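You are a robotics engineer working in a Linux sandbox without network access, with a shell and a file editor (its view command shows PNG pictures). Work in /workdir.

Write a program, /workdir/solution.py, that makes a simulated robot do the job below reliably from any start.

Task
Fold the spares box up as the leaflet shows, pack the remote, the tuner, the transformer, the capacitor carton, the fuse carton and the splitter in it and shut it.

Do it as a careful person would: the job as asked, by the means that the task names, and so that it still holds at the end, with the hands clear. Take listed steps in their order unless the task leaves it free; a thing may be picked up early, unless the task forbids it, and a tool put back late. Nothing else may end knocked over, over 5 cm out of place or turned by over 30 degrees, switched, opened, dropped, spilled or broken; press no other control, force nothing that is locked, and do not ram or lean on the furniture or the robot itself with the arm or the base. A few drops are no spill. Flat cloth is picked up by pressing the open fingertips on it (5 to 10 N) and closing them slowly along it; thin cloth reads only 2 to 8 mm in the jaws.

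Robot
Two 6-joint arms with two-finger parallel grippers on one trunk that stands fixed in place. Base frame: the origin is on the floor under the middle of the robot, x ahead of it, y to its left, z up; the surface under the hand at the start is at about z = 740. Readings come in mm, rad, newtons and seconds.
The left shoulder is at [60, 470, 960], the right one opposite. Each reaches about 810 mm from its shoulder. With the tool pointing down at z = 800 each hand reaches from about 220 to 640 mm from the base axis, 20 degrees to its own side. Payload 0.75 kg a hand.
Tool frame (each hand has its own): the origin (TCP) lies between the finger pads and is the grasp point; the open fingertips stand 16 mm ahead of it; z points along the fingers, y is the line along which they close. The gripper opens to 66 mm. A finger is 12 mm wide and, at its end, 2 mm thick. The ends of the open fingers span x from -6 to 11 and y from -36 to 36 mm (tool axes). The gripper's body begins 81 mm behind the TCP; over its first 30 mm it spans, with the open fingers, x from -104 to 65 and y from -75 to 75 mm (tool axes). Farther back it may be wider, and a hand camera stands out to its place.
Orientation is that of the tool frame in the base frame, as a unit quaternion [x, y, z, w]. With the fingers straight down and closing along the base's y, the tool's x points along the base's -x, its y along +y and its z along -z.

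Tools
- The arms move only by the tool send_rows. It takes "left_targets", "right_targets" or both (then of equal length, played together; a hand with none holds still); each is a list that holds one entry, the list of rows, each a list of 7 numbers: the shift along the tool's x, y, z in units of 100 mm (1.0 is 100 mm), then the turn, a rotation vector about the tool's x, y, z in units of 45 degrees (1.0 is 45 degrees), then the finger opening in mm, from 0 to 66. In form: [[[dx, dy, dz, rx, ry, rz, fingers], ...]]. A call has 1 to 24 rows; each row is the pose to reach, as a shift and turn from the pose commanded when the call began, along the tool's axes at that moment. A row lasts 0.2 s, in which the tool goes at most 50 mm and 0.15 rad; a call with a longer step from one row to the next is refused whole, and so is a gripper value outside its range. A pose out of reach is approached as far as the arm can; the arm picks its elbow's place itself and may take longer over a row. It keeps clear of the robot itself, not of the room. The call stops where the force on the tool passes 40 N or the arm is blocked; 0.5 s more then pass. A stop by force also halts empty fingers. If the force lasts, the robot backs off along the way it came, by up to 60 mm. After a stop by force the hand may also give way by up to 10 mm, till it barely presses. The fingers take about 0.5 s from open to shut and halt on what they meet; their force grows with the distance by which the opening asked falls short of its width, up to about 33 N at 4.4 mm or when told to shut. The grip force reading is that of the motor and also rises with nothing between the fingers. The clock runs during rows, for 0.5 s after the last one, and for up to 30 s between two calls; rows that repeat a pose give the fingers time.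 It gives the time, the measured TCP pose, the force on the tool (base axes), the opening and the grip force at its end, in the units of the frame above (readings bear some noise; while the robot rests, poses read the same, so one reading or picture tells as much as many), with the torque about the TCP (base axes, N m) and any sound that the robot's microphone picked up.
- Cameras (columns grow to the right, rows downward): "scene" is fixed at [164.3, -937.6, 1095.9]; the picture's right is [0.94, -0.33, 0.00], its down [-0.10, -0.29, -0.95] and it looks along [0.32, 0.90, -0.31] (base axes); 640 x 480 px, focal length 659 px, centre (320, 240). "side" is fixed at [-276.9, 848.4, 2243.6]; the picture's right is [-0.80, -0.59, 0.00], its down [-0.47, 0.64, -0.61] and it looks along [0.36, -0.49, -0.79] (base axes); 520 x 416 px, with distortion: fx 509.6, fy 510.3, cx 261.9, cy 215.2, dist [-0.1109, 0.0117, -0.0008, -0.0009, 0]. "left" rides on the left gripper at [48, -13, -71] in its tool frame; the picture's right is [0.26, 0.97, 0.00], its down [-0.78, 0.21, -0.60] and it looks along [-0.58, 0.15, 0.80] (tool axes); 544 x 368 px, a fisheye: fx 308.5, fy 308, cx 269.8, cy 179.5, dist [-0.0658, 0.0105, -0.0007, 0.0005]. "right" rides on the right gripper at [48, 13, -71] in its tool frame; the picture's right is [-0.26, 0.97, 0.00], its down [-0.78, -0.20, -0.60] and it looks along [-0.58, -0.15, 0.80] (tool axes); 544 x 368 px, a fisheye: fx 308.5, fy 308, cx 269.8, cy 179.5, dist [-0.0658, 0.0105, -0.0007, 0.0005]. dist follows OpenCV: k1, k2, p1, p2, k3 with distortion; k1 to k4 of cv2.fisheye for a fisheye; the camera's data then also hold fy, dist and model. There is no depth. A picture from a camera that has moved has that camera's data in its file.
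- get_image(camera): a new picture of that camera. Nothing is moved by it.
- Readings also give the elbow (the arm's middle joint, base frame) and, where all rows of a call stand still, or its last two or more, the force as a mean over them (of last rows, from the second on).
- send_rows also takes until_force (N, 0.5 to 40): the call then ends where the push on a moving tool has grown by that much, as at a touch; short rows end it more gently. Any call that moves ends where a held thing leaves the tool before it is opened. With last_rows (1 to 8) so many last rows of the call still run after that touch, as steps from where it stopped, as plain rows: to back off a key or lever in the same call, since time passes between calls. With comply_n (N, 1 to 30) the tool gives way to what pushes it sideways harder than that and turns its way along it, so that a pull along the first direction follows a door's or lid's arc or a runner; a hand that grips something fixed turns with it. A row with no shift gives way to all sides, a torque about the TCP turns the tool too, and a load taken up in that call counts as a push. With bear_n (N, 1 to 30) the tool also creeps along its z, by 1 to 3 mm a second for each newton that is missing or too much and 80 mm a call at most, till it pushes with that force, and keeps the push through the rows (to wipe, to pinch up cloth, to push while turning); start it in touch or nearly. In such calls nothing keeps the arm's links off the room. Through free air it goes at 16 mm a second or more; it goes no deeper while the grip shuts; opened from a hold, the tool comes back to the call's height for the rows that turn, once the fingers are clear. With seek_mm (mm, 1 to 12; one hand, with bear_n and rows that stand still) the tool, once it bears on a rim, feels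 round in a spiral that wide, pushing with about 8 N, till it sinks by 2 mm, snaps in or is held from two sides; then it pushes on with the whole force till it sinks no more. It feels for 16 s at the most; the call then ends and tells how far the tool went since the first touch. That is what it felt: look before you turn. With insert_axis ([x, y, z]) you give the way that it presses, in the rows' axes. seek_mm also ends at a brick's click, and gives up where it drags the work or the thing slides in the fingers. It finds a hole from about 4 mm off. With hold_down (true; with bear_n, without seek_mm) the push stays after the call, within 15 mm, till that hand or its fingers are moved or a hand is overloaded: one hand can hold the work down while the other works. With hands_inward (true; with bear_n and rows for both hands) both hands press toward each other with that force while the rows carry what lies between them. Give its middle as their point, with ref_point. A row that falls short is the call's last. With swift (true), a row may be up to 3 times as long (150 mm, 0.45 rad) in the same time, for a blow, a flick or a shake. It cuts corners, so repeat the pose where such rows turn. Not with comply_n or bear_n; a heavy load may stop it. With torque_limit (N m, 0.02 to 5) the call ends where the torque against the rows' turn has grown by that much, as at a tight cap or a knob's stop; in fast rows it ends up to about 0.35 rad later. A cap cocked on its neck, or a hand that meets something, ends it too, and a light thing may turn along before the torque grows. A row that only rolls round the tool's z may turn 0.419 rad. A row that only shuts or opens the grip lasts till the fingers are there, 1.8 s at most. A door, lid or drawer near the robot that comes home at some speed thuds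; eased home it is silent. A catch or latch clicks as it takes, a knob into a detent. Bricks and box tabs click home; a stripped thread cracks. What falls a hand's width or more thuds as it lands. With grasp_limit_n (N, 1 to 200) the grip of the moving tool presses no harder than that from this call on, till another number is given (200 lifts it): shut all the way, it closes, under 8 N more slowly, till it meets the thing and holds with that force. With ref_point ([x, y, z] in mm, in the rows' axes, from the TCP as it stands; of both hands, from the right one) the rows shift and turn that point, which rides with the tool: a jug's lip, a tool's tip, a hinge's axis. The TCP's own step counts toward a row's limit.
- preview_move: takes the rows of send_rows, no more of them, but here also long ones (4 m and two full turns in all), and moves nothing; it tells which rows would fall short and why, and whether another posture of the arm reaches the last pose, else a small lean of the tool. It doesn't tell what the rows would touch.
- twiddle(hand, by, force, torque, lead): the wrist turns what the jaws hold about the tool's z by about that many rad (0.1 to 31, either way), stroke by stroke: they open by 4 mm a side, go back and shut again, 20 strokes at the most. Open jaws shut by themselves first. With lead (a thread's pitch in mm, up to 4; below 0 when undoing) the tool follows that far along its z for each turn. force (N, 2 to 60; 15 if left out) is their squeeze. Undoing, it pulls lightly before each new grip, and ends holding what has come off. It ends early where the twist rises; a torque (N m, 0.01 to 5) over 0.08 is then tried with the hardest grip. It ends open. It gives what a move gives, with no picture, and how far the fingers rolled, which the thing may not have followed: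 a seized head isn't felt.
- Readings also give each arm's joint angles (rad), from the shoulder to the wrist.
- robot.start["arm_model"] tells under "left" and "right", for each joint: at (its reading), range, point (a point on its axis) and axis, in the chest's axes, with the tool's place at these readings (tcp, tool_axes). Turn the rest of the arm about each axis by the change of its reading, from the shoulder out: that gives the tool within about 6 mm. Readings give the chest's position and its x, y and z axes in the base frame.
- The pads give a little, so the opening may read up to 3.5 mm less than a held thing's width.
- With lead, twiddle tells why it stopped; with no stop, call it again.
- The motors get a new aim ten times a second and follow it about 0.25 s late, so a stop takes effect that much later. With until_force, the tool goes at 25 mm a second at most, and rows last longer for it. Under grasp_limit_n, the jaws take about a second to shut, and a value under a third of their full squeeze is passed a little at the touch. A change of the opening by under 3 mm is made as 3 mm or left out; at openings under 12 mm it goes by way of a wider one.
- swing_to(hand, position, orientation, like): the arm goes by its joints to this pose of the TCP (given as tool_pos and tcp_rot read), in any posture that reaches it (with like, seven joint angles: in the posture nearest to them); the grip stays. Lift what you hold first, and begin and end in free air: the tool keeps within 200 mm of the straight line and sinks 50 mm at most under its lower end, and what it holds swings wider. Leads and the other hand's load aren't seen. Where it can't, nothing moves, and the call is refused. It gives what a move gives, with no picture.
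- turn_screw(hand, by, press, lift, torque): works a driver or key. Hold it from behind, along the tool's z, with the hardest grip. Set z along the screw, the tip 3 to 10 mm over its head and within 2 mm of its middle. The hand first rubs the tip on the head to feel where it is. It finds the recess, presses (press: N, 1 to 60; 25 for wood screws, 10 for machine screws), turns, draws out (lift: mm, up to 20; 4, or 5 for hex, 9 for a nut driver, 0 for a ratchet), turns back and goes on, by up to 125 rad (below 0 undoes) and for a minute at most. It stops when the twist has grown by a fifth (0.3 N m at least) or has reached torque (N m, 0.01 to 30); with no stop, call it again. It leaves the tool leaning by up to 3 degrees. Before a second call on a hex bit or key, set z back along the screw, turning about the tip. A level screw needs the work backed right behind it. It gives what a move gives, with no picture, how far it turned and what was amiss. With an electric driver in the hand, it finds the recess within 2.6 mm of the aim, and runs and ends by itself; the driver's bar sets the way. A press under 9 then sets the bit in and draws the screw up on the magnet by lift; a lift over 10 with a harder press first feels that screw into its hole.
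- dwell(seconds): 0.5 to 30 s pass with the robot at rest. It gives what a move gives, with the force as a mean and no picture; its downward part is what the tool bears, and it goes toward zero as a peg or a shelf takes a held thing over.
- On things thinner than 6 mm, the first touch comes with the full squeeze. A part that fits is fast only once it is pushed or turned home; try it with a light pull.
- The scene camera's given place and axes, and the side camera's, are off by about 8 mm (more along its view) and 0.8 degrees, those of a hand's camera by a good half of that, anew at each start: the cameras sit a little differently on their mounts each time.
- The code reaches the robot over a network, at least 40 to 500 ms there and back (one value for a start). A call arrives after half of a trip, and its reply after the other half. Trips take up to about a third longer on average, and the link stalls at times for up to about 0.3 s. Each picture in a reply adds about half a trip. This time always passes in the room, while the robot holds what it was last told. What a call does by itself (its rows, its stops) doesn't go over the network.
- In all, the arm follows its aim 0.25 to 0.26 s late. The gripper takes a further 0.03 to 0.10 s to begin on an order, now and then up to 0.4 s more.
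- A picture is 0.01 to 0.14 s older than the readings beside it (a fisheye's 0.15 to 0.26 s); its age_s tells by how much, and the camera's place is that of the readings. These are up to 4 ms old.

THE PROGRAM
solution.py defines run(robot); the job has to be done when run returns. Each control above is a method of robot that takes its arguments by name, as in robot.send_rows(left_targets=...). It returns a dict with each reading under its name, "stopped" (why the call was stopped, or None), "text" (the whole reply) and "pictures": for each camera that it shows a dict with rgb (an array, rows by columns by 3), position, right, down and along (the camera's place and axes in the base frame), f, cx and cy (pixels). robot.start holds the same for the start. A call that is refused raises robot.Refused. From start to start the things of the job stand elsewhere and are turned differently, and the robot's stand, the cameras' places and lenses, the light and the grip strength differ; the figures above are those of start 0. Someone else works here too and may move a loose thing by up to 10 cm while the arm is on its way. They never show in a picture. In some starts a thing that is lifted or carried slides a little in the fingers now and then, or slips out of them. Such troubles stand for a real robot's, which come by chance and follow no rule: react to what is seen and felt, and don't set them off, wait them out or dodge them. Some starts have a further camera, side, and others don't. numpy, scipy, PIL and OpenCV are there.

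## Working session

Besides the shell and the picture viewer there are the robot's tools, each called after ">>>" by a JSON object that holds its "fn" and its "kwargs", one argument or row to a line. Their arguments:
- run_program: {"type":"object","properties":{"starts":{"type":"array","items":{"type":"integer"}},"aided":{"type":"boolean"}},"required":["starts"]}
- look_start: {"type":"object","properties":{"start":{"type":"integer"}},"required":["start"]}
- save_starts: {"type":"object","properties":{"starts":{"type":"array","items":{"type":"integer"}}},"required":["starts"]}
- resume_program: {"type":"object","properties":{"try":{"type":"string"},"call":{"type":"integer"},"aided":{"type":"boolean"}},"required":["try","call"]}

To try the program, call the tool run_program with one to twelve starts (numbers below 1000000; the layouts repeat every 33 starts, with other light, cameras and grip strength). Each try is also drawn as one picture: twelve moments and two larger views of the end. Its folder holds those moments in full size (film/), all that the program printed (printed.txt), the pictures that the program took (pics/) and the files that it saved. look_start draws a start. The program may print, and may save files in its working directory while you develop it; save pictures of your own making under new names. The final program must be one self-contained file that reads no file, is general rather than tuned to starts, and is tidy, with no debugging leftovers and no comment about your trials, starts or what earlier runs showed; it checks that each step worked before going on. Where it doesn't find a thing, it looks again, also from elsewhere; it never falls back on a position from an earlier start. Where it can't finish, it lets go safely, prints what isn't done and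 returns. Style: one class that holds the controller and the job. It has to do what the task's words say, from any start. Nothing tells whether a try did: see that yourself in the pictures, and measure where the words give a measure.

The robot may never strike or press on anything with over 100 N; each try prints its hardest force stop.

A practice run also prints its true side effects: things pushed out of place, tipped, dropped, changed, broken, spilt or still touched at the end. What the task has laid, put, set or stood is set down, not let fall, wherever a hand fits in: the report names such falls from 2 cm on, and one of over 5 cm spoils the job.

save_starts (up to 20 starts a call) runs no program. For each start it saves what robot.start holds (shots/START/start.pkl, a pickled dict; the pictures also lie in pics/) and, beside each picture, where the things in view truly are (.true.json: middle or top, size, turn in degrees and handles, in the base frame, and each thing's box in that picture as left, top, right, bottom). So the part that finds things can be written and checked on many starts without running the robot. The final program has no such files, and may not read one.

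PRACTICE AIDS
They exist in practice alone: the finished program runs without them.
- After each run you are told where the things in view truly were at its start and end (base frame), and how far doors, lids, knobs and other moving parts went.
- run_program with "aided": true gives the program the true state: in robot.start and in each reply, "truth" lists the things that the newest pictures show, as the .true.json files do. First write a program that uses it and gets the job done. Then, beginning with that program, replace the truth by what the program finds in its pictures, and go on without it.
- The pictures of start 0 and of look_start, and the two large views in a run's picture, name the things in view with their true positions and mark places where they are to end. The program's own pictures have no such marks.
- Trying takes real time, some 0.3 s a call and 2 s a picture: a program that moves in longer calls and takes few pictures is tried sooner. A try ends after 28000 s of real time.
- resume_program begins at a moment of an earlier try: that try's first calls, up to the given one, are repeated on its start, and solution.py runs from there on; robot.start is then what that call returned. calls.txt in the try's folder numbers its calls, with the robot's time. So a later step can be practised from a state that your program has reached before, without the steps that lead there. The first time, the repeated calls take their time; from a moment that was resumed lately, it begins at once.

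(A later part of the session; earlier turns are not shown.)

>>> {"fn": "run_program", "kwargs": {
  "starts": [33,34,35,36,38,45,46,47,49,52,53,54]
}}

```text
start 33: the program ran to its end; ended at 1305 s after 694 calls; force stops 0; side effects: none; picture: runs/059_start33/film.png
truly, at the start (base frame, mm): spares box middle [394.0, -49.0, 741.0], turned -6.0 degrees; remote middle [394.0, 402.0, 749.0], turned -175.0 degrees; spares box inside top [394.0, -47.0, 743.0], turned -6.0 degrees; tuner middle [414.0, -427.0, 748.0], turned -163.0 degrees; transformer middle [597.0, 378.0, 756.0], turned -124.0 degrees; capacitor carton middle [445.0, -331.0, 755.0], turned 98.0 degrees; fuse carton middle [555.0, -458.0, 751.0], turned -68.0 degrees; splitter middle [327.0, -318.0, 750.0], turned 14.0 degrees; spares box left back ear middle [266.0, 80.0, 741.0], turned to 0.0 degrees (shut 90.0, open 0.0); spares box inner wall middle [376.0, -218.0, 741.0], turned to 0.0 degrees (shut 90.0, open 0.0); spares box left side middle [254.0, -34.0, 741.0], turned to 0.0 degrees (shut 90.0, open 0.0); spares box wall top middle [379.0, -191.0, 741.0], turned to -0.0 degrees (shut 90.0, open 0.0); spares box front wall middle [382.0, -164.0, 741.0], turned to -0.0 degrees (shut 90.0, open 0.0); spares box back wall middle [406.0, 66.0, 741.0], turned to -0.0 degrees (shut 90.0, open 0.0); spares box left front ear middle [242.0, -151.0, 741.0], turned to -0.0 degrees (shut 90.0, open 0.0); spares box left lid wing middle [287.0, 193.0, 741.0], turned to 0.0 degrees (shut 90.0, open 0.0)
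truly, at the end (base frame, mm): spares box middle [391.0, -45.0, 741.0], turned -1.0 degrees; remote middle [390.0, 15.0, 752.0], turned -89.0 degrees; tuner middle [449.0, -45.0, 751.0], turned 175.0 degrees; transformer middle [322.0, -40.0, 759.0], turned 179.0 degrees; capacitor carton middle [383.0, -39.0, 758.0], turned -3.0 degrees; fuse carton middle [355.0, -91.0, 754.0], turned 0.0 degrees; splitter middle [421.0, -91.0, 753.0], turned 1.0 degrees; spares box wall top middle [390.0, -133.0, 790.0], turned to 80.7 degrees (shut 90.0, open 0.0); spares box front wall middle [390.0, -137.0, 766.0], turned to 89.5 degrees (shut 90.0, open 0.0); spares box inner wall middle [390.0, -130.0, 767.0], turned to 98.4 degrees (shut 90.0, open 0.0); spares box lid flap middle [390.0, -126.0, 763.0], turned to 88.5 degrees (shut 90.0, open 0.0); spares box left front ear middle [303.0, -132.0, 765.0], turned to 89.6 degrees (shut 90.0, open 0.0); spares box back wall middle [392.0, 47.0, 766.0], turned to 90.3 degrees (shut 90.0, open 0.0); spares box lid middle [391.0, -40.0, 786.0], turned to 91.9 degrees (shut 90.0, open 0.0); spares box left back ear middle [303.0, 45.0, 765.0], turned to 90.0 degrees (shut 90.0, open 0.0); spares box right back ear middle [482.0, 42.0, 766.0], turned to 89.8 degrees (shut 90.0, open 0.0)
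truly, parts that move: spares box left back ear turns from 90 (shut) to 0 (open) degrees: 0 at the start, -34.9 to 156.4 on the way, 90 at the end; spares box inner wall turns from 90 (shut) to 0 (open) degrees: 0 at the start, 0 to 108.4 on the way, 98.4 at the end; spares box left side turns from 90 (shut) to 0 (open) degrees: 0 at the start, -0.1 to 148.3 on the way, 90.4 at the end; spares box wall top turns from 90 (shut) to 0 (open) degrees: -0 at the start, -0.2 to 98.5 on the way, 80.7 at the end; spares box front wall turns from 90 (shut) to 0 (open) degrees: -0 at the start, -0 to 90.7 on the way, 89.5 at the end; spares box back wall turns from 90 (shut) to 0 (open) degrees: -0 at the start, -0.2 to 90.5 on the way, 90.3 at the end; spares box left front ear turns from 90 (shut) to 0 (open) degrees: -0 at the start, -35 to 146.8 on the way, 89.6 at the end; spares box left lid wing turns from 90 (shut) to 0 (open) degrees: 0 at the start, 0 to 155.4 on the way, 92.2 at the end
The spares box is folded, packed and shut.

start 34: the program ran to its end; ended at 1272 s after 708 calls; force stops 0; side effects: none; picture: runs/059_start34/film.png
truly, at the start (base frame, mm): spares box middle [347.0, -124.0, 741.0], turned -4.0 degrees; remote middle [358.0, 314.0, 749.0], turned -103.0 degrees; spares box inside top [347.0, -122.0, 743.0], turned -4.0 degrees; tuner middle [378.0, -444.0, 748.0], turned 93.0 degrees; transformer middle [536.0, 244.0, 756.0], turned 135.0 degrees; capacitor carton middle [278.0, -457.0, 755.0], turned -43.0 degrees; fuse carton middle [531.0, -326.0, 751.0], turned 141.0 degrees; splitter middle [495.0, -488.0, 750.0], turned -156.0 degrees; spares box back wall middle [354.0, -8.0, 741.0], turned to -0.0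 degrees (shut 90.0, open 0.0); spares box lid middle [361.0, 102.0, 741.0], turned to 0.0 degrees (shut 90.0, open 0.0); spares box left back ear middle [214.0, 0.0, 741.0], turned to 0.0 degrees (shut 90.0, open 0.0); spares box inner wall middle [336.0, -293.0, 741.0], turned to 0.0 degrees (shut 90.0, open 0.0); spares box left lid wing middle [231.0, 114.0, 741.0], turned to 0.0 degrees (shut 90.0, open 0.0); spares box right back ear middle [494.0, -18.0, 741.0], turned to 0.0 degrees (shut 90.0, open 0.0); spares box right lid wing middle [492.0, 97.0, 741.0], turned to 0.0 degrees (shut 90.0, open 0.0); spares box wall top middle [338.0, -266.0, 741.0], turned to -0.0 degrees (shut 90.0, open 0.0)
truly, at the end (base frame, mm): spares box middle [374.0, -42.0, 741.0], turned -2.0 degrees; remote middle [375.0, 18.0, 752.0], turned -92.0 degrees; spares box inside top [374.0, -41.0, 743.0], turned -2.0 degrees; tuner middle [437.0, -44.0, 751.0], turned -2.0 degrees; transformer middle [297.0, -40.0, 759.0], turned 178.0 degrees; capacitor carton middle [364.0, -35.0, 758.0], turned -5.0 degrees; fuse carton middle [338.0, -87.0, 754.0], turned 176.0 degrees; splitter middle [410.0, -91.0, 753.0], turned 178.0 degrees; spares box wall top middle [371.0, -131.0, 790.0], turned to 77.6 degrees (shut 90.0, open 0.0); spares box lid flap middle [372.0, -123.0, 771.0], turned to 87.6 degrees (shut 90.0, open 0.0); spares box front wall middle [371.0, -134.0, 766.0], turned to 89.6 degrees (shut 90.0, open 0.0); spares box inner wall middle [372.0, -127.0, 767.0], turned to 101.4 degrees (shut 90.0, open 0.0); spares box left front ear middle [284.0, -128.0, 765.0], turned to 89.6 degrees (shut 90.0, open 0.0); spares box right front ear middle [459.0, -134.0, 766.0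], turned to 89.6 degrees (shut 90.0, open 0.0); spares box lid middle [375.0, -35.0, 790.0], turned to 92.0 degrees (shut 90.0, open 0.0); spares box back wall middle [377.0, 50.0, 766.0], turned to 87.6 degrees (shut 90.0, open 0.0)
truly, parts that move: spares box back wall turns from 90 (shut) to 0 (open) degrees: -0 at the start, -0.5 to 90.5 on the way, 87.6 at the end; spares box lid turns from 90 (shut) to 0 (open) degrees: 0 at the start, -7.2 to 92 on the way, 92 at the end; spares box left back ear turns from 90 (shut) to 0 (open) degrees: 0 at the start, -27 to 155.4 on the way, 89.4 at the end; spares box inner wall turns from 90 (shut) to 0 (open) degrees: 0 at the start, 0 to 110.6 on the way, 101.4 at the end; spares box left lid wing turns from 90 (shut) to 0 (open) degrees: 0 at the start, 0 to 157.6 on the way, 93.6 at the end; spares box right back ear turns from 90 (shut) to 0 (open) degrees: 0 at the start, -28 to 156.7 on the way, 89.9 at the end; spares box right lid wing turns from 90 (shut) to 0 (open) degrees: 0 at the start, 0 to 155.8 on the way, 92.6 at the end; spares box wall top turns from 90 (shut) to 0 (open) degrees: -0 at the start, -0.1 to 91.2 on the way, 77.6 at the end
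The spares box is folded, packed and shut.

start 35: the program ran to its end; ended at 1449 s after 740 calls; force stops 0; side effects: none; picture: runs/059_start35/film.png
truly, at the start (base frame, mm): spares box middle [384.0, -214.0, 741.0], turned -7.0 degrees; remote middle [397.0, 233.0, 749.0], turned 87.0 degrees; spares box inside top [384.0, -212.0, 743.0], turned -7.0 degrees; tuner middle [462.0, -595.0, 748.0], turned 75.0 degrees; transformer middle [533.0, 154.0, 756.0], turned -39.0 degrees; capacitor carton middle [264.0, -506.0, 755.0], turned -8.0 degrees; fuse carton middle [351.0, -464.0, 751.0], turned -107.0 degrees; splitter middle [361.0, -549.0, 750.0], turned -133.0 degrees; spares box left lid wing middle [281.0, 29.0, 741.0], turned to 0.0 degrees (shut 90.0, open 0.0); spares box left back ear middle [258.0, -83.0, 741.0], turned to 0.0 degrees (shut 90.0, open 0.0); spares box lid middle [411.0, 11.0, 741.0], turned to 0.0 degrees (shut 90.0, open 0.0); spares box back wall middle [398.0, -99.0, 741.0], turned to -0.0 degrees (shut 90.0, open 0.0); spares box left side middle [245.0, -197.0, 741.0], turned to 0.0 degrees (shut 90.0, open 0.0); spares box lid flap middle [423.0, 116.0, 741.0], turned to 0.0 degrees (shut 90.0, open 0.0); spares box right lid wing middle [541.0, -2.0, 741.0], turned to 0.0 degrees (shut 90.0, open 0.0); spares box inner wall middle [364.0, -383.0, 741.0], turned to 0.0 degrees (shut 90.0, open 0.0)
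truly, at the end (base frame, mm): spares box middle [374.0, -45.0, 741.0], turned -1.0 degrees; remote middle [374.0, 15.0, 752.0], turned 89.0 degrees; spares box inside top [374.0, -43.0, 743.0], turned -1.0 degrees; tuner middle [430.0, -45.0, 751.0], turned -178.0 degrees; transformer middle [298.0, -41.0, 759.0], turned 1.0 degrees; capacitor carton middle [365.0, -40.0, 758.0], turned -3.0 degrees; fuse carton middle [340.0, -91.0, 754.0], turned 179.0 degrees; splitter middle [410.0, -94.0, 753.0], turned 180.0 degrees; spares box wall top middle [372.0, -133.0, 790.0], turned to 79.7 degrees (shut 90.0, open 0.0); spares box front wall middle [372.0, -137.0, 766.0], turned to 89.5 degrees (shut 90.0, open 0.0); spares box inner wall middle [372.0, -130.0, 767.0], turned to 99.3 degrees (shut 90.0, open 0.0); spares box lid flap middle [372.0, -126.0, 764.0], turned to 88.7 degrees (shut 90.0, open 0.0); spares box left front ear middle [285.0, -132.0, 766.0], turned to 89.6 degrees (shut 90.0, open 0.0); spares box right front ear middle [460.0, -134.0, 766.0], turned to 89.6 degrees (shut 90.0, open 0.0); spares box back wall middle [375.0, 47.0, 766.0], turned to 90.3 degrees (shut 90.0, open 0.0); spares box lid middle [374.0, -40.0, 787.0], turned to 91.6 degrees (shut 90.0, open 0.0)
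truly, parts that move: spares box left lid wing turns from 90 (shut) to 0 (open) degrees: 0 at the start, 0 to 155.5 on the way, 92.3 at the end; spares box left back ear turns from 90 (shut) to 0 (open) degrees: 0 at the start, -31.6 to 153.7 on the way, 89.8 at the end; spares box lid turns from 90 (shut) to 0 (open) degrees: 0 at the start, -13.4 to 91.6 on the way, 91.6 at the end; spares box back wall turns from 90 (shut) to 0 (open) degrees: -0 at the start, -0.2 to 90.5 on the way, 90.3 at the end; spares box left side turns from 90 (shut) to 0 (open) degrees: 0 at the start, 0 to 148.1 on the way, 89.7 at the end; spares box lid flap turns from 90 (shut) to 0 (open) degrees: 0 at the start, -15.2 to 130.6 on the way, 88.7 at the end; spares box right lid wing turns from 90 (shut) to 0 (open) degrees: 0 at the start, 0 to 152.4 on the way, 90.9 at the end; spares box inner wall turns from 90 (shut) to 0 (open) degrees: 0 at the start, 0 to 108.3 on the way, 99.3 at the end
The spares box is folded, packed and shut.

start 36: the program ran to its end; ended at 1531 s after 750 calls; force stops 0; side effects: none; picture: runs/059_start36/film.png
truly, at the start (base frame, mm): spares box middle [388.0, -42.0, 741.0], turned 36.0 degrees; remote middle [290.0, 436.0, 749.0], turned 148.0 degrees; spares box inside top [387.0, -40.0, 743.0], turned 36.0 degrees; tuner middle [494.0, -395.0, 748.0], turned -167.0 degrees; transformer middle [403.0, 400.0, 756.0], turned -56.0 degrees; capacitor carton middle [640.0, -279.0, 755.0], turned 169.0 degrees; fuse carton middle [323.0, -319.0, 751.0], turned 49.0 degrees; splitter middle [519.0, -326.0, 750.0], turned -154.0 degrees; spares box back wall middle [319.0, 52.0, 741.0], turned to -0.0 degrees (shut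 90.0, open 0.0); folded dipole middle [420.0, -608.0, 758.0], turned -90.0 degrees; spares box right back ear middle [433.0, 135.0, 741.0], turned to 0.0 degrees (shut 90.0, open 0.0); spares box lid middle [254.0, 141.0, 741.0], turned to -0.0 degrees (shut 90.0, open 0.0); spares box right lid wing middle [357.0, 221.0, 741.0], turned to 0.0 degrees (shut 90.0, open 0.0); spares box right side middle [501.0, 42.0, 741.0], turned to 0.0 degrees (shut 90.0, open 0.0); spares box left back ear middle [206.0, -32.0, 741.0], turned to 0.0 degrees (shut 90.0, open 0.0); spares box left lid wing middle [147.0, 66.0, 741.0], turned to 0.0 degrees (shut 90.0, open 0.0)
truly, at the end (base frame, mm): spares box middle [364.0, -40.0, 741.0], turned 0.0 degrees; remote middle [361.0, 19.0, 752.0], turned 89.0 degrees; spares box inside top [364.0, -38.0, 743.0], turned 0.0 degrees; fuse carton middle [328.0, -86.0, 754.0], turned -3.0 degrees; splitter middle [398.0, -86.0, 753.0], turned 180.0 degrees; spares box wall top middle [364.0, -128.0, 790.0], turned to 79.4 degrees (shut 90.0, open 0.0); spares box front wall middle [364.0, -132.0, 766.0], turned to 89.5 degrees (shut 90.0, open 0.0); spares box inner wall middle [364.0, -124.0, 767.0], turned to 99.6 degrees (shut 90.0, open 0.0); spares box lid flap middle [364.0, -121.0, 766.0], turned to 89.2 degrees (shut 90.0, open 0.0); spares box left front ear middle [276.0, -127.0, 766.0], turned to 89.6 degrees (shut 90.0, open 0.0); spares box back wall middle [365.0, 52.0, 766.0], turned to 90.2 degrees (shut 90.0, open 0.0); spares box lid middle [364.0, -35.0, 788.0], turned to 91.1 degrees (shut 90.0, open 0.0); spares box left back ear middle [276.0, 49.0, 765.0], turned to 89.9 degrees (shut 90.0, open 0.0); spares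 box right back ear middle [455.0, 48.0, 766.0], turned to 89.7 degrees (shut 90.0, open 0.0); spares box left lid wing middle [253.0, -37.0, 769.0], turned to 90.8 degrees (shut 90.0, open 0.0); spares box left side middle [248.0, -39.0, 766.0], turned to 90.0 degrees (shut 90.0, open 0.0)
truly, parts that move: spares box back wall turns from 90 (shut) to 0 (open) degrees: -0 at the start, -0.4 to 90.5 on the way, 90.2 at the end; spares box right back ear turns from 90 (shut) to 0 (open) degrees: 0 at the start, -28 to 152.2 on the way, 89.7 at the end; spares box lid turns from 90 (shut) to 0 (open) degrees: -0 at the start, -6 to 91.1 on the way, 91.1 at the end; spares box right lid wing turns from 90 (shut) to 0 (open) degrees: 0 at the start, 0 to 156.4 on the way, 93 at the end; spares box right side turns from 90 (shut) to 0 (open) degrees: 0 at the start, 0 to 146.8 on the way, 88.9 at the end; spares box left back ear turns from 90 (shut) to 0 (open) degrees: 0 at the start, -23.6 to 155.8 on the way, 89.9 at the end; spares box left lid wing turns from 90 (shut) to 0 (open) degrees: 0 at the start, 0 to 152.7 on the way, 90.8 at the end; spares box left front ear turns from 90 (shut) to 0 (open) degrees: 0 at the start, -23.6 to 151.5 on the way, 89.6 at the end
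The spares box is folded, packed and shut.

start 38: the program ran to its end; ended at 1481 s after 719 calls; force stops 0; side effects: none; picture: runs/059_start38/film.png
truly, at the start (base frame, mm): spares box middle [403.0, -47.0, 741.0], turned 8.0 degrees; remote middle [493.0, 366.0, 749.0], turned -158.0 degrees; spares box inside top [403.0, -45.0, 743.0], turned 8.0 degrees; tuner middle [384.0, -293.0, 748.0], turned -155.0 degrees; transformer middle [599.0, 308.0, 756.0], turned 11.0 degrees; capacitor carton middle [394.0, -411.0, 755.0], turned 25.0 degrees; fuse carton middle [306.0, -383.0, 751.0], turned 114.0 degrees; splitter middle [474.0, -384.0, 750.0], turned -6.0 degrees; spares box inner wall middle [427.0, -215.0, 741.0], turned to -0.0 degrees (shut 90.0, open 0.0); spares box wall top middle [423.0, -189.0, 741.0], turned to -0.0 degrees (shut 90.0, open 0.0); spares box left front ear middle [280.0, -183.0, 741.0], turned to -0.0 degrees (shut 90.0, open 0.0); spares box front wall middle [419.0, -162.0, 741.0], turned to -0.0 degrees (shut 90.0, open 0.0); spares box back wall middle [387.0, 68.0, 741.0], turned to -0.0 degrees (shut 90.0, open 0.0); spares box left side middle [264.0, -66.0, 741.0], turned to 0.0 degrees (shut 90.0, open 0.0); spares box left back ear middle [248.0, 48.0, 741.0], turned to 0.0 degrees (shut 90.0, open 0.0); spares box lid middle [372.0, 177.0, 741.0], turned to 0.0 degrees (shut 90.0, open 0.0)
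truly, at the end (base frame, mm): spares box middle [391.0, -47.0, 741.0], turned -2.0 degrees; remote middle [396.0, 15.0, 752.0], turned -92.0 degrees; spares box inside top [391.0, -45.0, 743.0], turned -2.0 degrees; tuner middle [460.0, -47.0, 751.0], turned -1.0 degrees; transformer middle [320.0, -39.0, 759.0], turned 0.0 degrees; capacitor carton middle [380.0, -40.0, 758.0], turned -5.0 degrees; fuse carton middle [350.0, -91.0, 754.0], turned 1.0 degrees; splitter middle [426.0, -93.0, 753.0], turned 0.0 degrees; spares box wall top middle [389.0, -135.0, 790.0], turned to 81.2 degrees (shut 90.0, open 0.0); spares box front wall middle [389.0, -139.0, 766.0], turned to 89.5 degrees (shut 90.0, open 0.0); spares box lid flap middle [389.0, -127.0, 769.0], turned to 86.8 degrees (shut 90.0, open 0.0); spares box inner wall middle [389.0, -132.0, 767.0], turned to 97.8 degrees (shut 90.0, open 0.0); spares box left front ear middle [302.0, -133.0, 765.0], turned to 89.6 degrees (shut 90.0, open 0.0); spares box right front ear middle [476.0, -138.0, 766.0], turned to 89.6 degrees (shut 90.0, open 0.0); spares box lid middle [391.0, -40.0, 789.0], turned to 92.8 degrees (shut 90.0, open 0.0); spares box back wall middle [394.0, 46.0, 766.0], turned to 87.4 degrees (shut 90.0, open 0.0)
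truly, parts that move: spares box inner wall turns from 90 (shut) to 0 (open) degrees: -0 at the start, -0 to 111.2 on the way, 97.8 at the end; spares box wall top turns from 90 (shut) to 0 (open) degrees: -0 at the start, -0.2 to 90 on the way, 81.2 at the end; spares box left front ear turns from 90 (shut) to 0 (open) degrees: -0 at the start, -24.7 to 147.4 on the way, 89.6 at the end; spares box front wall turns from 90 (shut) to 0 (open) degrees: -0 at the start, -0 to 90.6 on the way, 89.5 at the end; spares box back wall turns from 90 (shut) to 0 (open) degrees: -0 at the start, -0.1 to 90.5 on the way, 87.4 at the end; spares box left side turns from 90 (shut) to 0 (open) degrees: 0 at the start, 0 to 145 on the way, 90.3 at the end; spares box left back ear turns from 90 (shut) to 0 (open) degrees: 0 at the start, -24.7 to 152.4 on the way, 89.4 at the end; spares box lid turns from 90 (shut) to 0 (open) degrees: 0 at the start, -4.3 to 92.8 on the way, 92.8 at the end
The spares box is folded, packed and shut.

start 45: the program ran to its end; ended at 1458 s after 710 calls; force stops 0; side effects: none; picture: runs/059_start45/film.png
truly, at the start (base frame, mm): spares box middle [359.0, -201.0, 741.0], turned -18.0 degrees; remote middle [321.0, 299.0, 749.0], turned -69.0 degrees; spares box inside top [360.0, -199.0, 743.0], turned -18.0 degrees; tuner middle [573.0, -398.0, 748.0], turned 83.0 degrees; transformer middle [532.0, 214.0, 756.0], turned 60.0 degrees; capacitor carton middle [531.0, -509.0, 755.0], turned 27.0 degrees; fuse carton middle [271.0, -455.0, 751.0], turned -47.0 degrees; splitter middle [403.0, -477.0, 750.0], turned -145.0 degrees; spares box left back ear middle [262.0, -48.0, 741.0], turned to 0.0 degrees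 (shut 90.0, open 0.0); spares box left lid wing middle [307.0, 58.0, 741.0], turned to 0.0 degrees (shut 90.0, open 0.0); spares box back wall middle [395.0, -91.0, 741.0], turned to -0.0 degrees (shut 90.0, open 0.0); spares box left side middle [225.0, -157.0, 741.0], turned to 0.0 degrees (shut 90.0, open 0.0); spares box lid middle [430.0, 14.0, 741.0], turned to 0.0 degrees (shut 90.0, open 0.0); spares box lid flap middle [463.0, 115.0, 741.0], turned to 0.0 degrees (shut 90.0, open 0.0); spares box inner wall middle [306.0, -363.0, 741.0], turned to 0.0 degrees (shut 90.0, open 0.0); spares box left front ear middle [189.0, -269.0, 741.0], turned to -0.0 degrees (shut 90.0, open 0.0)
truly, at the end (base frame, mm): spares box middle [369.0, -46.0, 741.0], turned -2.0 degrees; remote middle [370.0, 13.0, 752.0], turned -92.0 degrees; tuner middle [434.0, -49.0, 751.0], turned 0.0 degrees; transformer middle [294.0, -41.0, 759.0], turned 179.0 degrees; fuse carton middle [329.0, -91.0, 754.0], turned -6.0 degrees; splitter middle [402.0, -94.0, 753.0], turned 178.0 degrees; spares box wall top middle [365.0, -135.0, 790.0], turned to 79.6 degrees (shut 90.0, open 0.0); spares box front wall middle [365.0, -138.0, 766.0], turned to 89.5 degrees (shut 90.0, open 0.0); spares box inner wall middle [366.0, -131.0, 767.0], turned to 99.4 degrees (shut 90.0, open 0.0); spares box lid flap middle [366.0, -127.0, 764.0], turned to 88.2 degrees (shut 90.0, open 0.0); spares box back wall middle [372.0, 45.0, 766.0], turned to 90.0 degrees (shut 90.0, open 0.0); spares box lid middle [369.0, -41.0, 786.0], turned to 92.0 degrees (shut 90.0, open 0.0); spares box left back ear middle [282.0, 45.0, 765.0], turned to 89.6 degrees (shut 90.0, open 0.0); spares box right back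 ear middle [461.0, 39.0, 766.0], turned to 89.6 degrees (shut 90.0, open 0.0); spares box left lid wing middle [257.0, -40.0, 768.0], turned to 92.1 degrees (shut 90.0, open 0.0); spares box left side middle [252.0, -42.0, 766.0], turned to 89.9 degrees (shut 90.0, open 0.0)
truly, parts that move: spares box left back ear turns from 90 (shut) to 0 (open) degrees: 0 at the start, -27.9 to 154.7 on the way, 89.6 at the end; spares box left lid wing turns from 90 (shut) to 0 (open) degrees: 0 at the start, 0 to 155.1 on the way, 92.1 at the end; spares box back wall turns from 90 (shut) to 0 (open) degrees: -0 at the start, -0.1 to 90.5 on the way, 90 at the end; spares box left side turns from 90 (shut) to 0 (open) degrees: 0 at the start, 0 to 146.8 on the way, 89.9 at the end; spares box lid turns from 90 (shut) to 0 (open) degrees: 0 at the start, -7.9 to 92 on the way, 92 at the end; spares box lid flap turns from 90 (shut) to 0 (open) degrees: 0 at the start, -13.1 to 121.2 on the way, 88.2 at the end; spares box inner wall turns from 90 (shut) to 0 (open) degrees: 0 at the start, 0 to 110.2 on the way, 99.4 at the end; spares box left front ear turns from 90 (shut) to 0 (open) degrees: -0 at the start, -27.9 to 149.4 on the way, 89.6 at the end
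The spares box is folded, packed and shut.

start 46: the program ran to its end; ended at 1343 s after 694 calls; force stops 0; side effects: none; picture: runs/059_start46/film.png
truly, at the start (base frame, mm): spares box middle [366.0, -91.0, 741.0], turned 24.0 degrees; remote middle [282.0, 330.0, 749.0], turned 110.0 degrees; spares box inside top [365.0, -90.0, 743.0], turned 24.0 degrees; tuner middle [246.0, -322.0, 748.0], turned -110.0 degrees; transformer middle [400.0, 303.0, 756.0], turned 53.0 degrees; capacitor carton middle [563.0, -380.0, 755.0], turned -30.0 degrees; fuse carton middle [302.0, -420.0, 751.0], turned -113.0 degrees; splitter middle [433.0, -385.0, 750.0], turned -133.0 degrees; reflector screen middle [370.0, -613.0, 785.0], turned -90.0 degrees; spares box inner wall middle [434.0, -247.0, 741.0], turned to -0.0 degrees (shut 90.0, open 0.0); spares box back wall middle [319.0, 15.0, 741.0], turned to -0.0 degrees (shut 90.0, open 0.0); spares box wall top middle [423.0, -222.0, 741.0], turned to -0.0 degrees (shut 90.0, open 0.0); spares box lid middle [275.0, 116.0, 741.0], turned to 0.0 degrees (shut 90.0, open 0.0); spares box left back ear middle [191.0, -42.0, 741.0], turned to 0.0 degrees (shut 90.0, open 0.0); spares box left front ear middle [284.0, -255.0, 741.0], turned to -0.0 degrees (shut 90.0, open 0.0); spares box front wall middle [412.0, -197.0, 741.0], turned to -0.0 degrees (shut 90.0, open 0.0)
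truly, at the end (base frame, mm): spares box middle [372.0, -40.0, 741.0], turned -2.0 degrees; remote middle [371.0, 20.0, 752.0], turned 87.0 degrees; spares box inside top [372.0, -39.0, 743.0], turned -2.0 degrees; tuner middle [431.0, -41.0, 751.0], turned 179.0 degrees; transformer middle [297.0, -35.0, 759.0], turned 0.0 degrees; capacitor carton middle [364.0, -34.0, 758.0], turned -5.0 degrees; fuse carton middle [335.0, -85.0, 754.0], turned 177.0 degrees; splitter middle [410.0, -88.0, 753.0], turned 177.0 degrees; spares box wall top middle [369.0, -129.0, 790.0], turned to 79.0 degrees (shut 90.0, open 0.0); spares box front wall middle [369.0, -132.0, 766.0], turned to 89.5 degrees (shut 90.0, open 0.0); spares box inner wall middle [369.0, -125.0, 767.0], turned to 100.0 degrees (shut 90.0, open 0.0); spares box lid flap middle [370.0, -121.0, 766.0], turned to 86.9 degrees (shut 90.0, open 0.0); spares box left front ear middle [282.0, -126.0, 765.0], turned to 89.6 degrees (shut 90.0, open 0.0); spares box right front ear middle [457.0, -131.0, 766.0], turned to 89.6 degrees (shut 90.0, open 0.0); spares box back wall middle [374.0, 52.0, 766.0], turned to 88.2 degrees (shut 90.0, open 0.0); spares box lid middle [372.0, -34.0, 788.0], turned to 93.0 degrees (shut 90.0, open 0.0)
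truly, parts that move: spares box inner wall turns from 90 (shut) to 0 (open) degrees: -0 at the start, -0 to 110.9 on the way, 100 at the end; spares box back wall turns from 90 (shut) to 0 (open) degrees: -0 at the start, -0.5 to 90.5 on the way, 88.2 at the end; spares box wall top turns from 90 (shut) to 0 (open) degrees: -0 at the start, -0.1 to 91.9 on the way, 79 at the end; spares box lid turns from 90 (shut) to 0 (open) degrees: 0 at the start, -8.7 to 93 on the way, 93 at the end; spares box left back ear turns from 90 (shut) to 0 (open) degrees: 0 at the start, -48 to 156.8 on the way, 90 at the end; spares box left front ear turns from 90 (shut) to 0 (open) degrees: -0 at the start, -48 to 149.9 on the way, 89.6 at the end; spares box front wall turns from 90 (shut) to 0 (open) degrees: -0 at the start, -0 to 90.6 on the way, 89.5 at the end; spares box lid flap turns from 90 (shut) to 0 (open) degrees: 0 at the start, -17.3 to 121.6 on the way, 86.9 at the end
The spares box is folded, packed and shut.

start 47: the program ran to its end; ended at 1171 s after 691 calls; force stops 0; side effects: none; picture: runs/059_start47/film.png
truly, at the start (base frame, mm): spares box middle [352.0, -218.0, 741.0], turned 10.0 degrees; remote middle [271.0, 270.0, 749.0], turned 25.0 degrees; spares box inside top [351.0, -216.0, 743.0], turned 10.0 degrees; tuner middle [588.0, -438.0, 748.0], turned -143.0 degrees; transformer middle [395.0, 313.0, 756.0], turned -108.0 degrees; capacitor carton middle [502.0, -477.0, 755.0], turned -46.0 degrees; fuse carton middle [300.0, -526.0, 751.0], turned -144.0 degrees; splitter middle [387.0, -460.0, 750.0], turned 174.0 degrees; spares box lid middle [312.0, 5.0, 741.0], turned to 0.0 degrees (shut 90.0, open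 0.0); spares box back wall middle [332.0, -104.0, 741.0], turned to -0.0 degrees (shut 90.0, open 0.0); spares box left lid wing middle [183.0, -14.0, 741.0], turned to 0.0 degrees (shut 90.0, open 0.0); spares box left back ear middle [193.0, -129.0, 741.0], turned to 0.0 degrees (shut 90.0, open 0.0); spares box lid flap middle [294.0, 110.0, 741.0], turned to 0.0 degrees (shut 90.0, open 0.0); spares box right lid wing middle [440.0, 31.0, 741.0], turned to 0.0 degrees (shut 90.0, open 0.0); spares box right back ear middle [470.0, -80.0, 741.0], turned to 0.0 degrees (shut 90.0, open 0.0); spares box left side middle [213.0, -242.0, 741.0], turned to 0.0 degrees (shut 90.0, open 0.0)
truly, at the end (base frame, mm): spares box middle [365.0, -37.0, 741.0], turned -1.0 degrees; remote middle [365.0, 22.0, 752.0], turned 90.0 degrees; spares box inside top [365.0, -35.0, 743.0], turned -1.0 degrees; tuner middle [423.0, -38.0, 751.0], turned 180.0 degrees; transformer middle [290.0, -36.0, 759.0], turned 0.0 degrees; capacitor carton middle [357.0, -34.0, 758.0], turned -4.0 degrees; fuse carton middle [327.0, -83.0, 754.0], turned -179.0 degrees; splitter middle [401.0, -84.0, 753.0], turned 175.0 degrees; spares box wall top middle [364.0, -126.0, 790.0], turned to 77.8 degrees (shut 90.0, open 0.0); spares box front wall middle [364.0, -129.0, 766.0], turned to 89.5 degrees (shut 90.0, open 0.0); spares box inner wall middle [364.0, -122.0, 767.0], turned to 101.2 degrees (shut 90.0, open 0.0); spares box lid flap middle [364.0, -118.0, 763.0], turned to 88.5 degrees (shut 90.0, open 0.0); spares box left front ear middle [277.0, -125.0, 766.0], turned to 89.6 degrees (shut 90.0, open 0.0); spares box back wall middle [366.0, 54.0, 766.0], turned to 90.3 degrees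 (shut 90.0, open 0.0); spares box right front ear middle [451.0, -126.0, 766.0], turned to 89.6 degrees (shut 90.0, open 0.0); spares box left back ear middle [276.0, 52.0, 765.0], turned to 90.0 degrees (shut 90.0, open 0.0)
truly, parts that move: spares box lid turns from 90 (shut) to 0 (open) degrees: 0 at the start, -6.5 to 91.8 on the way, 91.8 at the end; spares box back wall turns from 90 (shut) to 0 (open) degrees: -0 at the start, -0.4 to 90.5 on the way, 90.3 at the end; spares box left lid wing turns from 90 (shut) to 0 (open) degrees: 0 at the start, 0 to 157.9 on the way, 93.6 at the end; spares box left back ear turns from 90 (shut) to 0 (open) degrees: 0 at the start, -32 to 157.6 on the way, 90 at the end; spares box lid flap turns from 90 (shut) to 0 (open) degrees: 0 at the start, -15.8 to 122.4 on the way, 88.5 at the end; spares box right lid wing turns from 90 (shut) to 0 (open) degrees: 0 at the start, 0 to 152.6 on the way, 90.7 at the end; spares box right back ear turns from 90 (shut) to 0 (open) degrees: 0 at the start, -27.6 to 155.2 on the way, 89.9 at the end; spares box left side turns from 90 (shut) to 0 (open) degrees: 0 at the start, 0 to 147.7 on the way, 90 at the end
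The spares box is folded, packed and shut.

start 49: the program ran to its end; ended at 1093 s after 641 calls; force stops 0; side effects: none; picture: runs/059_start49/film.png
truly, at the start (base frame, mm): spares box middle [424.0, -94.0, 741.0], turned 31.0 degrees; remote middle [644.0, 377.0, 749.0], turned 152.0 degrees; spares box inside top [424.0, -93.0, 743.0], turned 31.0 degrees; tuner middle [646.0, -313.0, 748.0], turned -30.0 degrees; transformer middle [423.0, 401.0, 756.0], turned 13.0 degrees; capacitor carton middle [544.0, -345.0, 755.0], turned -88.0 degrees; fuse carton middle [445.0, -416.0, 751.0], turned -63.0 degrees; splitter middle [311.0, -354.0, 750.0], turned -149.0 degrees; spares box lid middle [308.0, 100.0, 741.0], turned to -0.0 degrees (shut 90.0, open 0.0); reflector screen middle [470.0, -563.0, 785.0], turned -90.0 degrees; spares box back wall middle [365.0, 5.0, 741.0], turned to -0.0 degrees (shut 90.0, open 0.0); spares box right lid wing middle [419.0, 170.0, 741.0], turned to 0.0 degrees (shut 90.0, open 0.0); spares box lid flap middle [253.0, 191.0, 741.0], turned to 0.0 degrees (shut 90.0, open 0.0); spares box right back ear middle [486.0, 77.0, 741.0], turned to 0.0 degrees (shut 90.0, open 0.0); spares box left front ear middle [364.0, -267.0, 741.0], turned to 0.0 degrees (shut 90.0, open 0.0); spares box inner wall middle [512.0, -240.0, 741.0], turned to -0.0 degrees (shut 90.0, open 0.0)
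truly, at the end (base frame, mm): spares box middle [398.0, -42.0, 741.0], turned 0.0 degrees; remote middle [396.0, 17.0, 752.0], turned 89.0 degrees; spares box inside top [398.0, -41.0, 743.0], turned 0.0 degrees; tuner middle [470.0, -43.0, 751.0], turned -1.0 degrees; transformer middle [324.0, -41.0, 759.0], turned 61.0 degrees; capacitor carton middle [388.0, -37.0, 758.0], turned 179.0 degrees; fuse carton middle [360.0, -88.0, 754.0], turned -3.0 degrees; splitter middle [437.0, -90.0, 753.0], turned -179.0 degrees; spares box wall top middle [397.0, -131.0, 790.0], turned to 79.3 degrees (shut 90.0, open 0.0); spares box front wall middle [397.0, -134.0, 766.0], turned to 89.5 degrees (shut 90.0, open 0.0); spares box inner wall middle [397.0, -127.0, 767.0], turned to 99.7 degrees (shut 90.0, open 0.0); spares box lid flap middle [397.0, -124.0, 764.0], turned to 88.7 degrees (shut 90.0, open 0.0); spares box left front ear middle [310.0, -131.0, 766.0], turned to 89.6 degrees (shut 90.0, open 0.0); spares box lid middle [398.0, -38.0, 787.0], turned to 91.6 degrees (shut 90.0, open 0.0); spares box back wall middle [398.0, 49.0, 766.0], turned to 90.3 degrees (shut 90.0, open 0.0); spares box left back ear middle [308.0, 46.0, 766.0], turned to 89.8 degrees (shut 90.0, open 0.0)
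truly, parts that move: spares box lid turns from 90 (shut) to 0 (open) degrees: -0 at the start, -4.4 to 91.6 on the way, 91.6 at the end; spares box back wall turns from 90 (shut) to 0 (open) degrees: -0 at the start, -0.4 to 90.5 on the way, 90.3 at the end; spares box right lid wing turns from 90 (shut) to 0 (open) degrees: 0 at the start, 0 to 155.2 on the way, 92.2 at the end; spares box lid flap turns from 90 (shut) to 0 (open) degrees: 0 at the start, -18.2 to 124.2 on the way, 88.7 at the end; spares box right back ear turns from 90 (shut) to 0 (open) degrees: 0 at the start, -23.2 to 151.9 on the way, 90 at the end; spares box left front ear turns from 90 (shut) to 0 (open) degrees: 0 at the start, -24.7 to 148.5 on the way, 89.6 at the end; spares box inner wall turns from 90 (shut) to 0 (open) degrees: -0 at the start, -0 to 110.5 on the way, 99.7 at the end; spares box left side turns from 90 (shut) to 0 (open) degrees: 0 at the start, 0 to 145 on the way, 89.8 at the end
The spares box is folded, packed and shut.

start 52: the program ran to its end; ended at 306 s after 194 calls; force stops 0; side effects: none; picture: runs/059_start52/film.png
truly, at the start (base frame, mm): spares box middle [416.0, -154.0, 741.0], turned 10.0 degrees; remote middle [349.0, 280.0, 749.0], turned 96.0 degrees; spares box inside top [416.0, -153.0, 743.0], turned 10.0 degrees; tuner middle [415.0, -413.0, 748.0], turned 3.0 degrees; transformer middle [586.0, 205.0, 756.0], turned 12.0 degrees; capacitor carton middle [303.0, -404.0, 755.0], turned 79.0 degrees; fuse carton middle [624.0, -367.0, 751.0], turned -78.0 degrees; splitter middle [480.0, -572.0, 750.0], turned 38.0 degrees; spares box left back ear middle [257.0, -67.0, 741.0], turned to 0.0 degrees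 (shut 90.0, open 0.0); spares box left lid wing middle [246.0, 48.0, 741.0], turned to 0.0 degrees (shut 90.0, open 0.0); spares box back wall middle [395.0, -41.0, 741.0], turned to -0.0 degrees (shut 90.0, open 0.0); spares box lid middle [375.0, 68.0, 741.0], turned to 0.0 degrees (shut 90.0, open 0.0); spares box left side middle [278.0, -180.0, 741.0], turned to 0.0 degrees (shut 90.0, open 0.0); spares box lid flap middle [356.0, 172.0, 741.0], turned to 0.0 degrees (shut 90.0, open 0.0); spares box right lid wing middle [503.0, 95.0, 741.0], turned to 0.0 degrees (shut 90.0, open 0.0); spares box right back ear middle [534.0, -16.0, 741.0], turned to 0.0 degrees (shut 90.0, open 0.0)
truly, at the end (base frame, mm): spares box middle [381.0, -66.0, 741.0], turned 0.0 degrees; remote middle [347.0, 333.0, 749.0], turned 90.0 degrees; spares box inside top [381.0, -64.0, 743.0], turned 0.0 degrees; tuner middle [415.0, -413.0, 748.0], turned 3.0 degrees; transformer middle [586.0, 205.0, 756.0], turned 12.0 degrees; capacitor carton middle [303.0, -404.0, 755.0], turned 79.0 degrees; fuse carton middle [624.0, -367.0, 751.0], turned -78.0 degrees; splitter middle [480.0, -572.0, 750.0], turned 38.0 degrees; spares box inner wall middle [382.0, -236.0, 742.0], turned to 0.0 degrees (shut 90.0, open 0.0); spares box lid middle [379.0, 161.0, 741.0], turned to -0.0 degrees (shut 90.0, open 0.0); spares box wall top middle [382.0, -209.0, 742.0], turned to -0.0 degrees (shut 90.0, open 0.0); spares box front wall middle [382.0, -182.0, 742.0], turned to 0.1 degrees (shut 90.0, open 0.0); spares box left lid wing middle [248.0, 163.0, 742.0], turned to 0.7 degrees (shut 90.0, open 0.0); spares box lid flap middle [378.0, 267.0, 742.0], turned to 0.0 degrees (shut 90.0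, open 0.0); spares box back wall middle [380.0, 50.0, 741.0], turned to 0.0 degrees (shut 90.0, open 0.0); spares box left front ear middle [241.0, -184.0, 742.0], turned to 1.2 degrees (shut 90.0, open 0.0)
truly, parts that move: spares box left back ear turns from 90 (shut) to 0 (open) degrees: 0 at the start, 0 to 1.4 on the way, 1.2 at the end; spares box left lid wing turns from 90 (shut) to 0 (open) degrees: 0 at the start, 0 to 0.8 on the way, 0.7 at the end; spares box back wall turns from 90 (shut) to 0 (open) degrees: -0 at the start, -0.7 to -0 on the way, 0 at the end; spares box lid turns from 90 (shut) to 0 (open) degrees: 0 at the start, 0 to 0.2 on the way, -0 at the end; spares box left side turns from 90 (shut) to 0 (open) degrees: 0 at the start, -14 to 0 on the way, 0 at the end; spares box lid flap turns from 90 (shut) to 0 (open) degrees: 0 at the start, 0 to 0.1 on the way, 0 at the end; spares box right lid wing turns from 90 (shut) to 0 (open) degrees: 0 at the start, 0 to 0.1 on the way, 0.1 at the end; spares box right back ear turns from 90 (shut) to 0 (open) degrees: 0 at the start, 0 to 0.1 on the way, 0.1 at the end
Stopped: the near side does not stay as folded. Not done: fold the near side, crease the far side, fold the far side, fold the far front ear, fold the far back ear, fold the near front ear, fold the near back ear, square the sides, crease the front wall, roll the front wall, crease the back wall, raise the lid, fold the far wing, pinch the far wing, fold the near wing, pinch the near wing, fold the flap, pack the remote, pack the tuner, pack the transformer, pack the capacitor carton, pack the fuse carton, pack the splitter, shut the lid.

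start 53: the program ran to its end; ended at 1235 s after 645 calls; force stops 0; side effects: none; picture: runs/059_start53/film.png
truly, at the start (base frame, mm): spares box middle [392.0, -119.0, 741.0], turned -3.0 degrees; remote middle [367.0, 411.0, 749.0], turned 22.0 degrees; spares box inside top [392.0, -117.0, 743.0], turned -3.0 degrees; tuner middle [622.0, -313.0, 748.0], turned -90.0 degrees; transformer middle [549.0, 290.0, 756.0], turned -61.0 degrees; capacitor carton middle [351.0, -387.0, 755.0], turned 174.0 degrees; fuse carton middle [427.0, -403.0, 751.0], turned 91.0 degrees; splitter middle [563.0, -420.0, 750.0], turned 2.0 degrees; spares box left back ear middle [257.0, 3.0, 741.0], turned to 0.0 degrees (shut 90.0, open 0.0); spares box left lid wing middle [273.0, 116.0, 741.0], turned to 0.0 degrees (shut 90.0, open 0.0); spares box back wall middle [398.0, -3.0, 741.0], turned to -0.0 degrees (shut 90.0, open 0.0); spares box left side middle [252.0, -112.0, 741.0], turned to 0.0 degrees (shut 90.0, open 0.0); spares box lid middle [403.0, 107.0, 741.0], turned to 0.0 degrees (shut 90.0, open 0.0); spares box inner wall middle [384.0, -289.0, 741.0], turned to 0.0 degrees (shut 90.0, open 0.0); spares box wall top middle [385.0, -262.0, 741.0], turned to -0.0 degrees (shut 90.0, open 0.0); spares box front wall middle [386.0, -235.0, 741.0], turned to -0.0 degrees (shut 90.0, open 0.0)
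truly, at the end (base frame, mm): spares box middle [390.0, -46.0, 741.0], turned -1.0 degrees; remote middle [388.0, 16.0, 752.0], turned 87.0 degrees; spares box inside top [390.0, -44.0, 743.0], turned -1.0 degrees; tuner middle [465.0, -47.0, 751.0], turned 0.0 degrees; transformer middle [312.0, -41.0, 759.0], turned 0.0 degrees; capacitor carton middle [379.0, -37.0, 758.0], turned 174.0 degrees; fuse carton middle [351.0, -93.0, 754.0], turned -6.0 degrees; splitter middle [418.0, -94.0, 753.0], turned 0.0 degrees; spares box wall top middle [388.0, -134.0, 790.0], turned to 77.0 degrees (shut 90.0, open 0.0); spares box front wall middle [388.0, -138.0, 766.0], turned to 89.6 degrees (shut 90.0, open 0.0); spares box inner wall middle [388.0, -131.0, 768.0], turned to 102.0 degrees (shut 90.0, open 0.0); spares box lid flap middle [388.0, -127.0, 764.0], turned to 88.1 degrees (shut 90.0, open 0.0); spares box left front ear middle [300.0, -133.0, 766.0], turned to 89.6 degrees (shut 90.0, open 0.0); spares box back wall middle [391.0, 46.0, 766.0], turned to 89.8 degrees (shut 90.0, open 0.0); spares box right front ear middle [475.0, -136.0, 766.0], turned to 89.6 degrees (shut 90.0, open 0.0); spares box lid middle [390.0, -41.0, 787.0], turned to 92.1 degrees (shut 90.0, open 0.0)
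truly, parts that move: spares box left back ear turns from 90 (shut) to 0 (open) degrees: 0 at the start, -26 to 155 on the way, 89.6 at the end; spares box left lid wing turns from 90 (shut) to 0 (open) degrees: 0 at the start, 0 to 156.5 on the way, 92.4 at the end; spares box back wall turns from 90 (shut) to 0 (open) degrees: -0 at the start, -0.2 to 90.5 on the way, 89.8 at the end; spares box left side turns from 90 (shut) to 0 (open) degrees: 0 at the start, -0.1 to 145.3 on the way, 89.6 at the end; spares box lid turns from 90 (shut) to 0 (open) degrees: 0 at the start, -5.6 to 92.1 on the way, 92.1 at the end; spares box inner wall turns from 90 (shut) to 0 (open) degrees: 0 at the start, 0 to 112.1 on the way, 102 at the end; spares box wall top turns from 90 (shut) to 0 (open) degrees: -0 at the start, -0.1 to 81 on the way, 77 at the end; spares box front wall turns from 90 (shut) to 0 (open) degrees: -0 at the start, -0 to 90.9 on the way, 89.6 at the end
The spares box is folded, packed and shut.

start 54: the program ran to its end; ended at 1437 s after 683 calls; force stops 0; side effects: none; picture: runs/059_start54/film.png
truly, at the start (base frame, mm): spares box middle [360.0, -127.0, 741.0], turned -19.0 degrees; remote middle [257.0, 255.0, 749.0], turned -171.0 degrees; spares box inside top [361.0, -126.0, 743.0], turned -19.0 degrees; tuner middle [420.0, -396.0, 748.0], turned 142.0 degrees; transformer middle [487.0, 260.0, 756.0], turned 66.0 degrees; capacitor carton middle [524.0, -402.0, 755.0], turned -50.0 degrees; fuse carton middle [273.0, -383.0, 751.0], turned 21.0 degrees; splitter middle [447.0, -487.0, 750.0], turned 40.0 degrees; spares box inner wall middle [304.0, -288.0, 741.0], turned to 0.0 degrees (shut 90.0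, open 0.0); spares box wall top middle [313.0, -262.0, 741.0], turned to -0.0 degrees (shut 90.0, open 0.0); spares box left back ear middle [267.0, 28.0, 741.0], turned to 0.0 degrees (shut 90.0, open 0.0); spares box right front ear middle [454.0, -285.0, 741.0], turned to -0.0 degrees (shut 90.0, open 0.0); spares box front wall middle [322.0, -236.0, 741.0], turned to -0.0 degrees (shut 90.0, open 0.0); spares box left side middle [228.0, -80.0, 741.0], turned to 0.0 degrees (shut 90.0, open 0.0); spares box back wall middle [399.0, -18.0, 741.0], turned to -0.0 degrees (shut 90.0, open 0.0); spares box left lid wing middle [314.0, 133.0, 741.0], turned to 0.0 degrees (shut 90.0, open 0.0)
truly, at the end (base frame, mm): spares box middle [372.0, -42.0, 741.0], turned -1.0 degrees; remote middle [371.0, 19.0, 752.0], turned -90.0 degrees; spares box inside top [372.0, -40.0, 743.0], turned -1.0 degrees; tuner middle [429.0, -42.0, 751.0], turned 180.0 degrees; transformer middle [300.0, -39.0, 759.0], turned 179.0 degrees; capacitor carton middle [358.0, -35.0, 758.0], turned -4.0 degrees; fuse carton middle [336.0, -87.0, 754.0], turned -1.0 degrees; splitter middle [407.0, -90.0, 753.0], turned -3.0 degrees; spares box wall top middle [371.0, -130.0, 790.0], turned to 80.7 degrees (shut 90.0, open 0.0); spares box front wall middle [370.0, -134.0, 766.0], turned to 89.5 degrees (shut 90.0, open 0.0); spares box inner wall middle [371.0, -127.0, 767.0], turned to 98.3 degrees (shut 90.0, open 0.0); spares box lid flap middle [371.0, -122.0, 768.0], turned to 87.4 degrees (shut 90.0, open 0.0); spares box left front ear middle [283.0, -129.0, 766.0], turned to 89.6 degrees (shut 90.0, open 0.0); spares box right front ear middle [458.0, -132.0, 766.0], turned to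 89.6 degrees (shut 90.0, open 0.0); spares box lid middle [372.0, -35.0, 789.0], turned to 92.4 degrees (shut 90.0, open 0.0); spares box back wall middle [373.0, 51.0, 766.0], turned to 88.0 degrees (shut 90.0, open 0.0)
truly, parts that move: spares box inner wall turns from 90 (shut) to 0 (open) degrees: 0 at the start, 0 to 110.2 on the way, 98.3 at the end; spares box wall top turns from 90 (shut) to 0 (open) degrees: -0 at the start, -0.2 to 96.4 on the way, 80.7 at the end; spares box left back ear turns from 90 (shut) to 0 (open) degrees: 0 at the start, -24.1 to 155 on the way, 89.8 at the end; spares box right front ear turns from 90 (shut) to 0 (open) degrees: -0 at the start, -27.9 to 147.3 on the way, 89.6 at the end; spares box front wall turns from 90 (shut) to 0 (open) degrees: -0 at the start, -0 to 90.6 on the way, 89.5 at the end; spares box left side turns from 90 (shut) to 0 (open) degrees: 0 at the start, 0 to 144.8 on the way, 89.9 at the end; spares box back wall turns from 90 (shut) to 0 (open) degrees: -0 at the start, -0.3 to 90.5 on the way, 88 at the end; spares box left lid wing turns from 90 (shut) to 0 (open) degrees: 0 at the start, 0 to 158.7 on the way, 94.2 at the end
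The spares box is folded, packed and shut.
```

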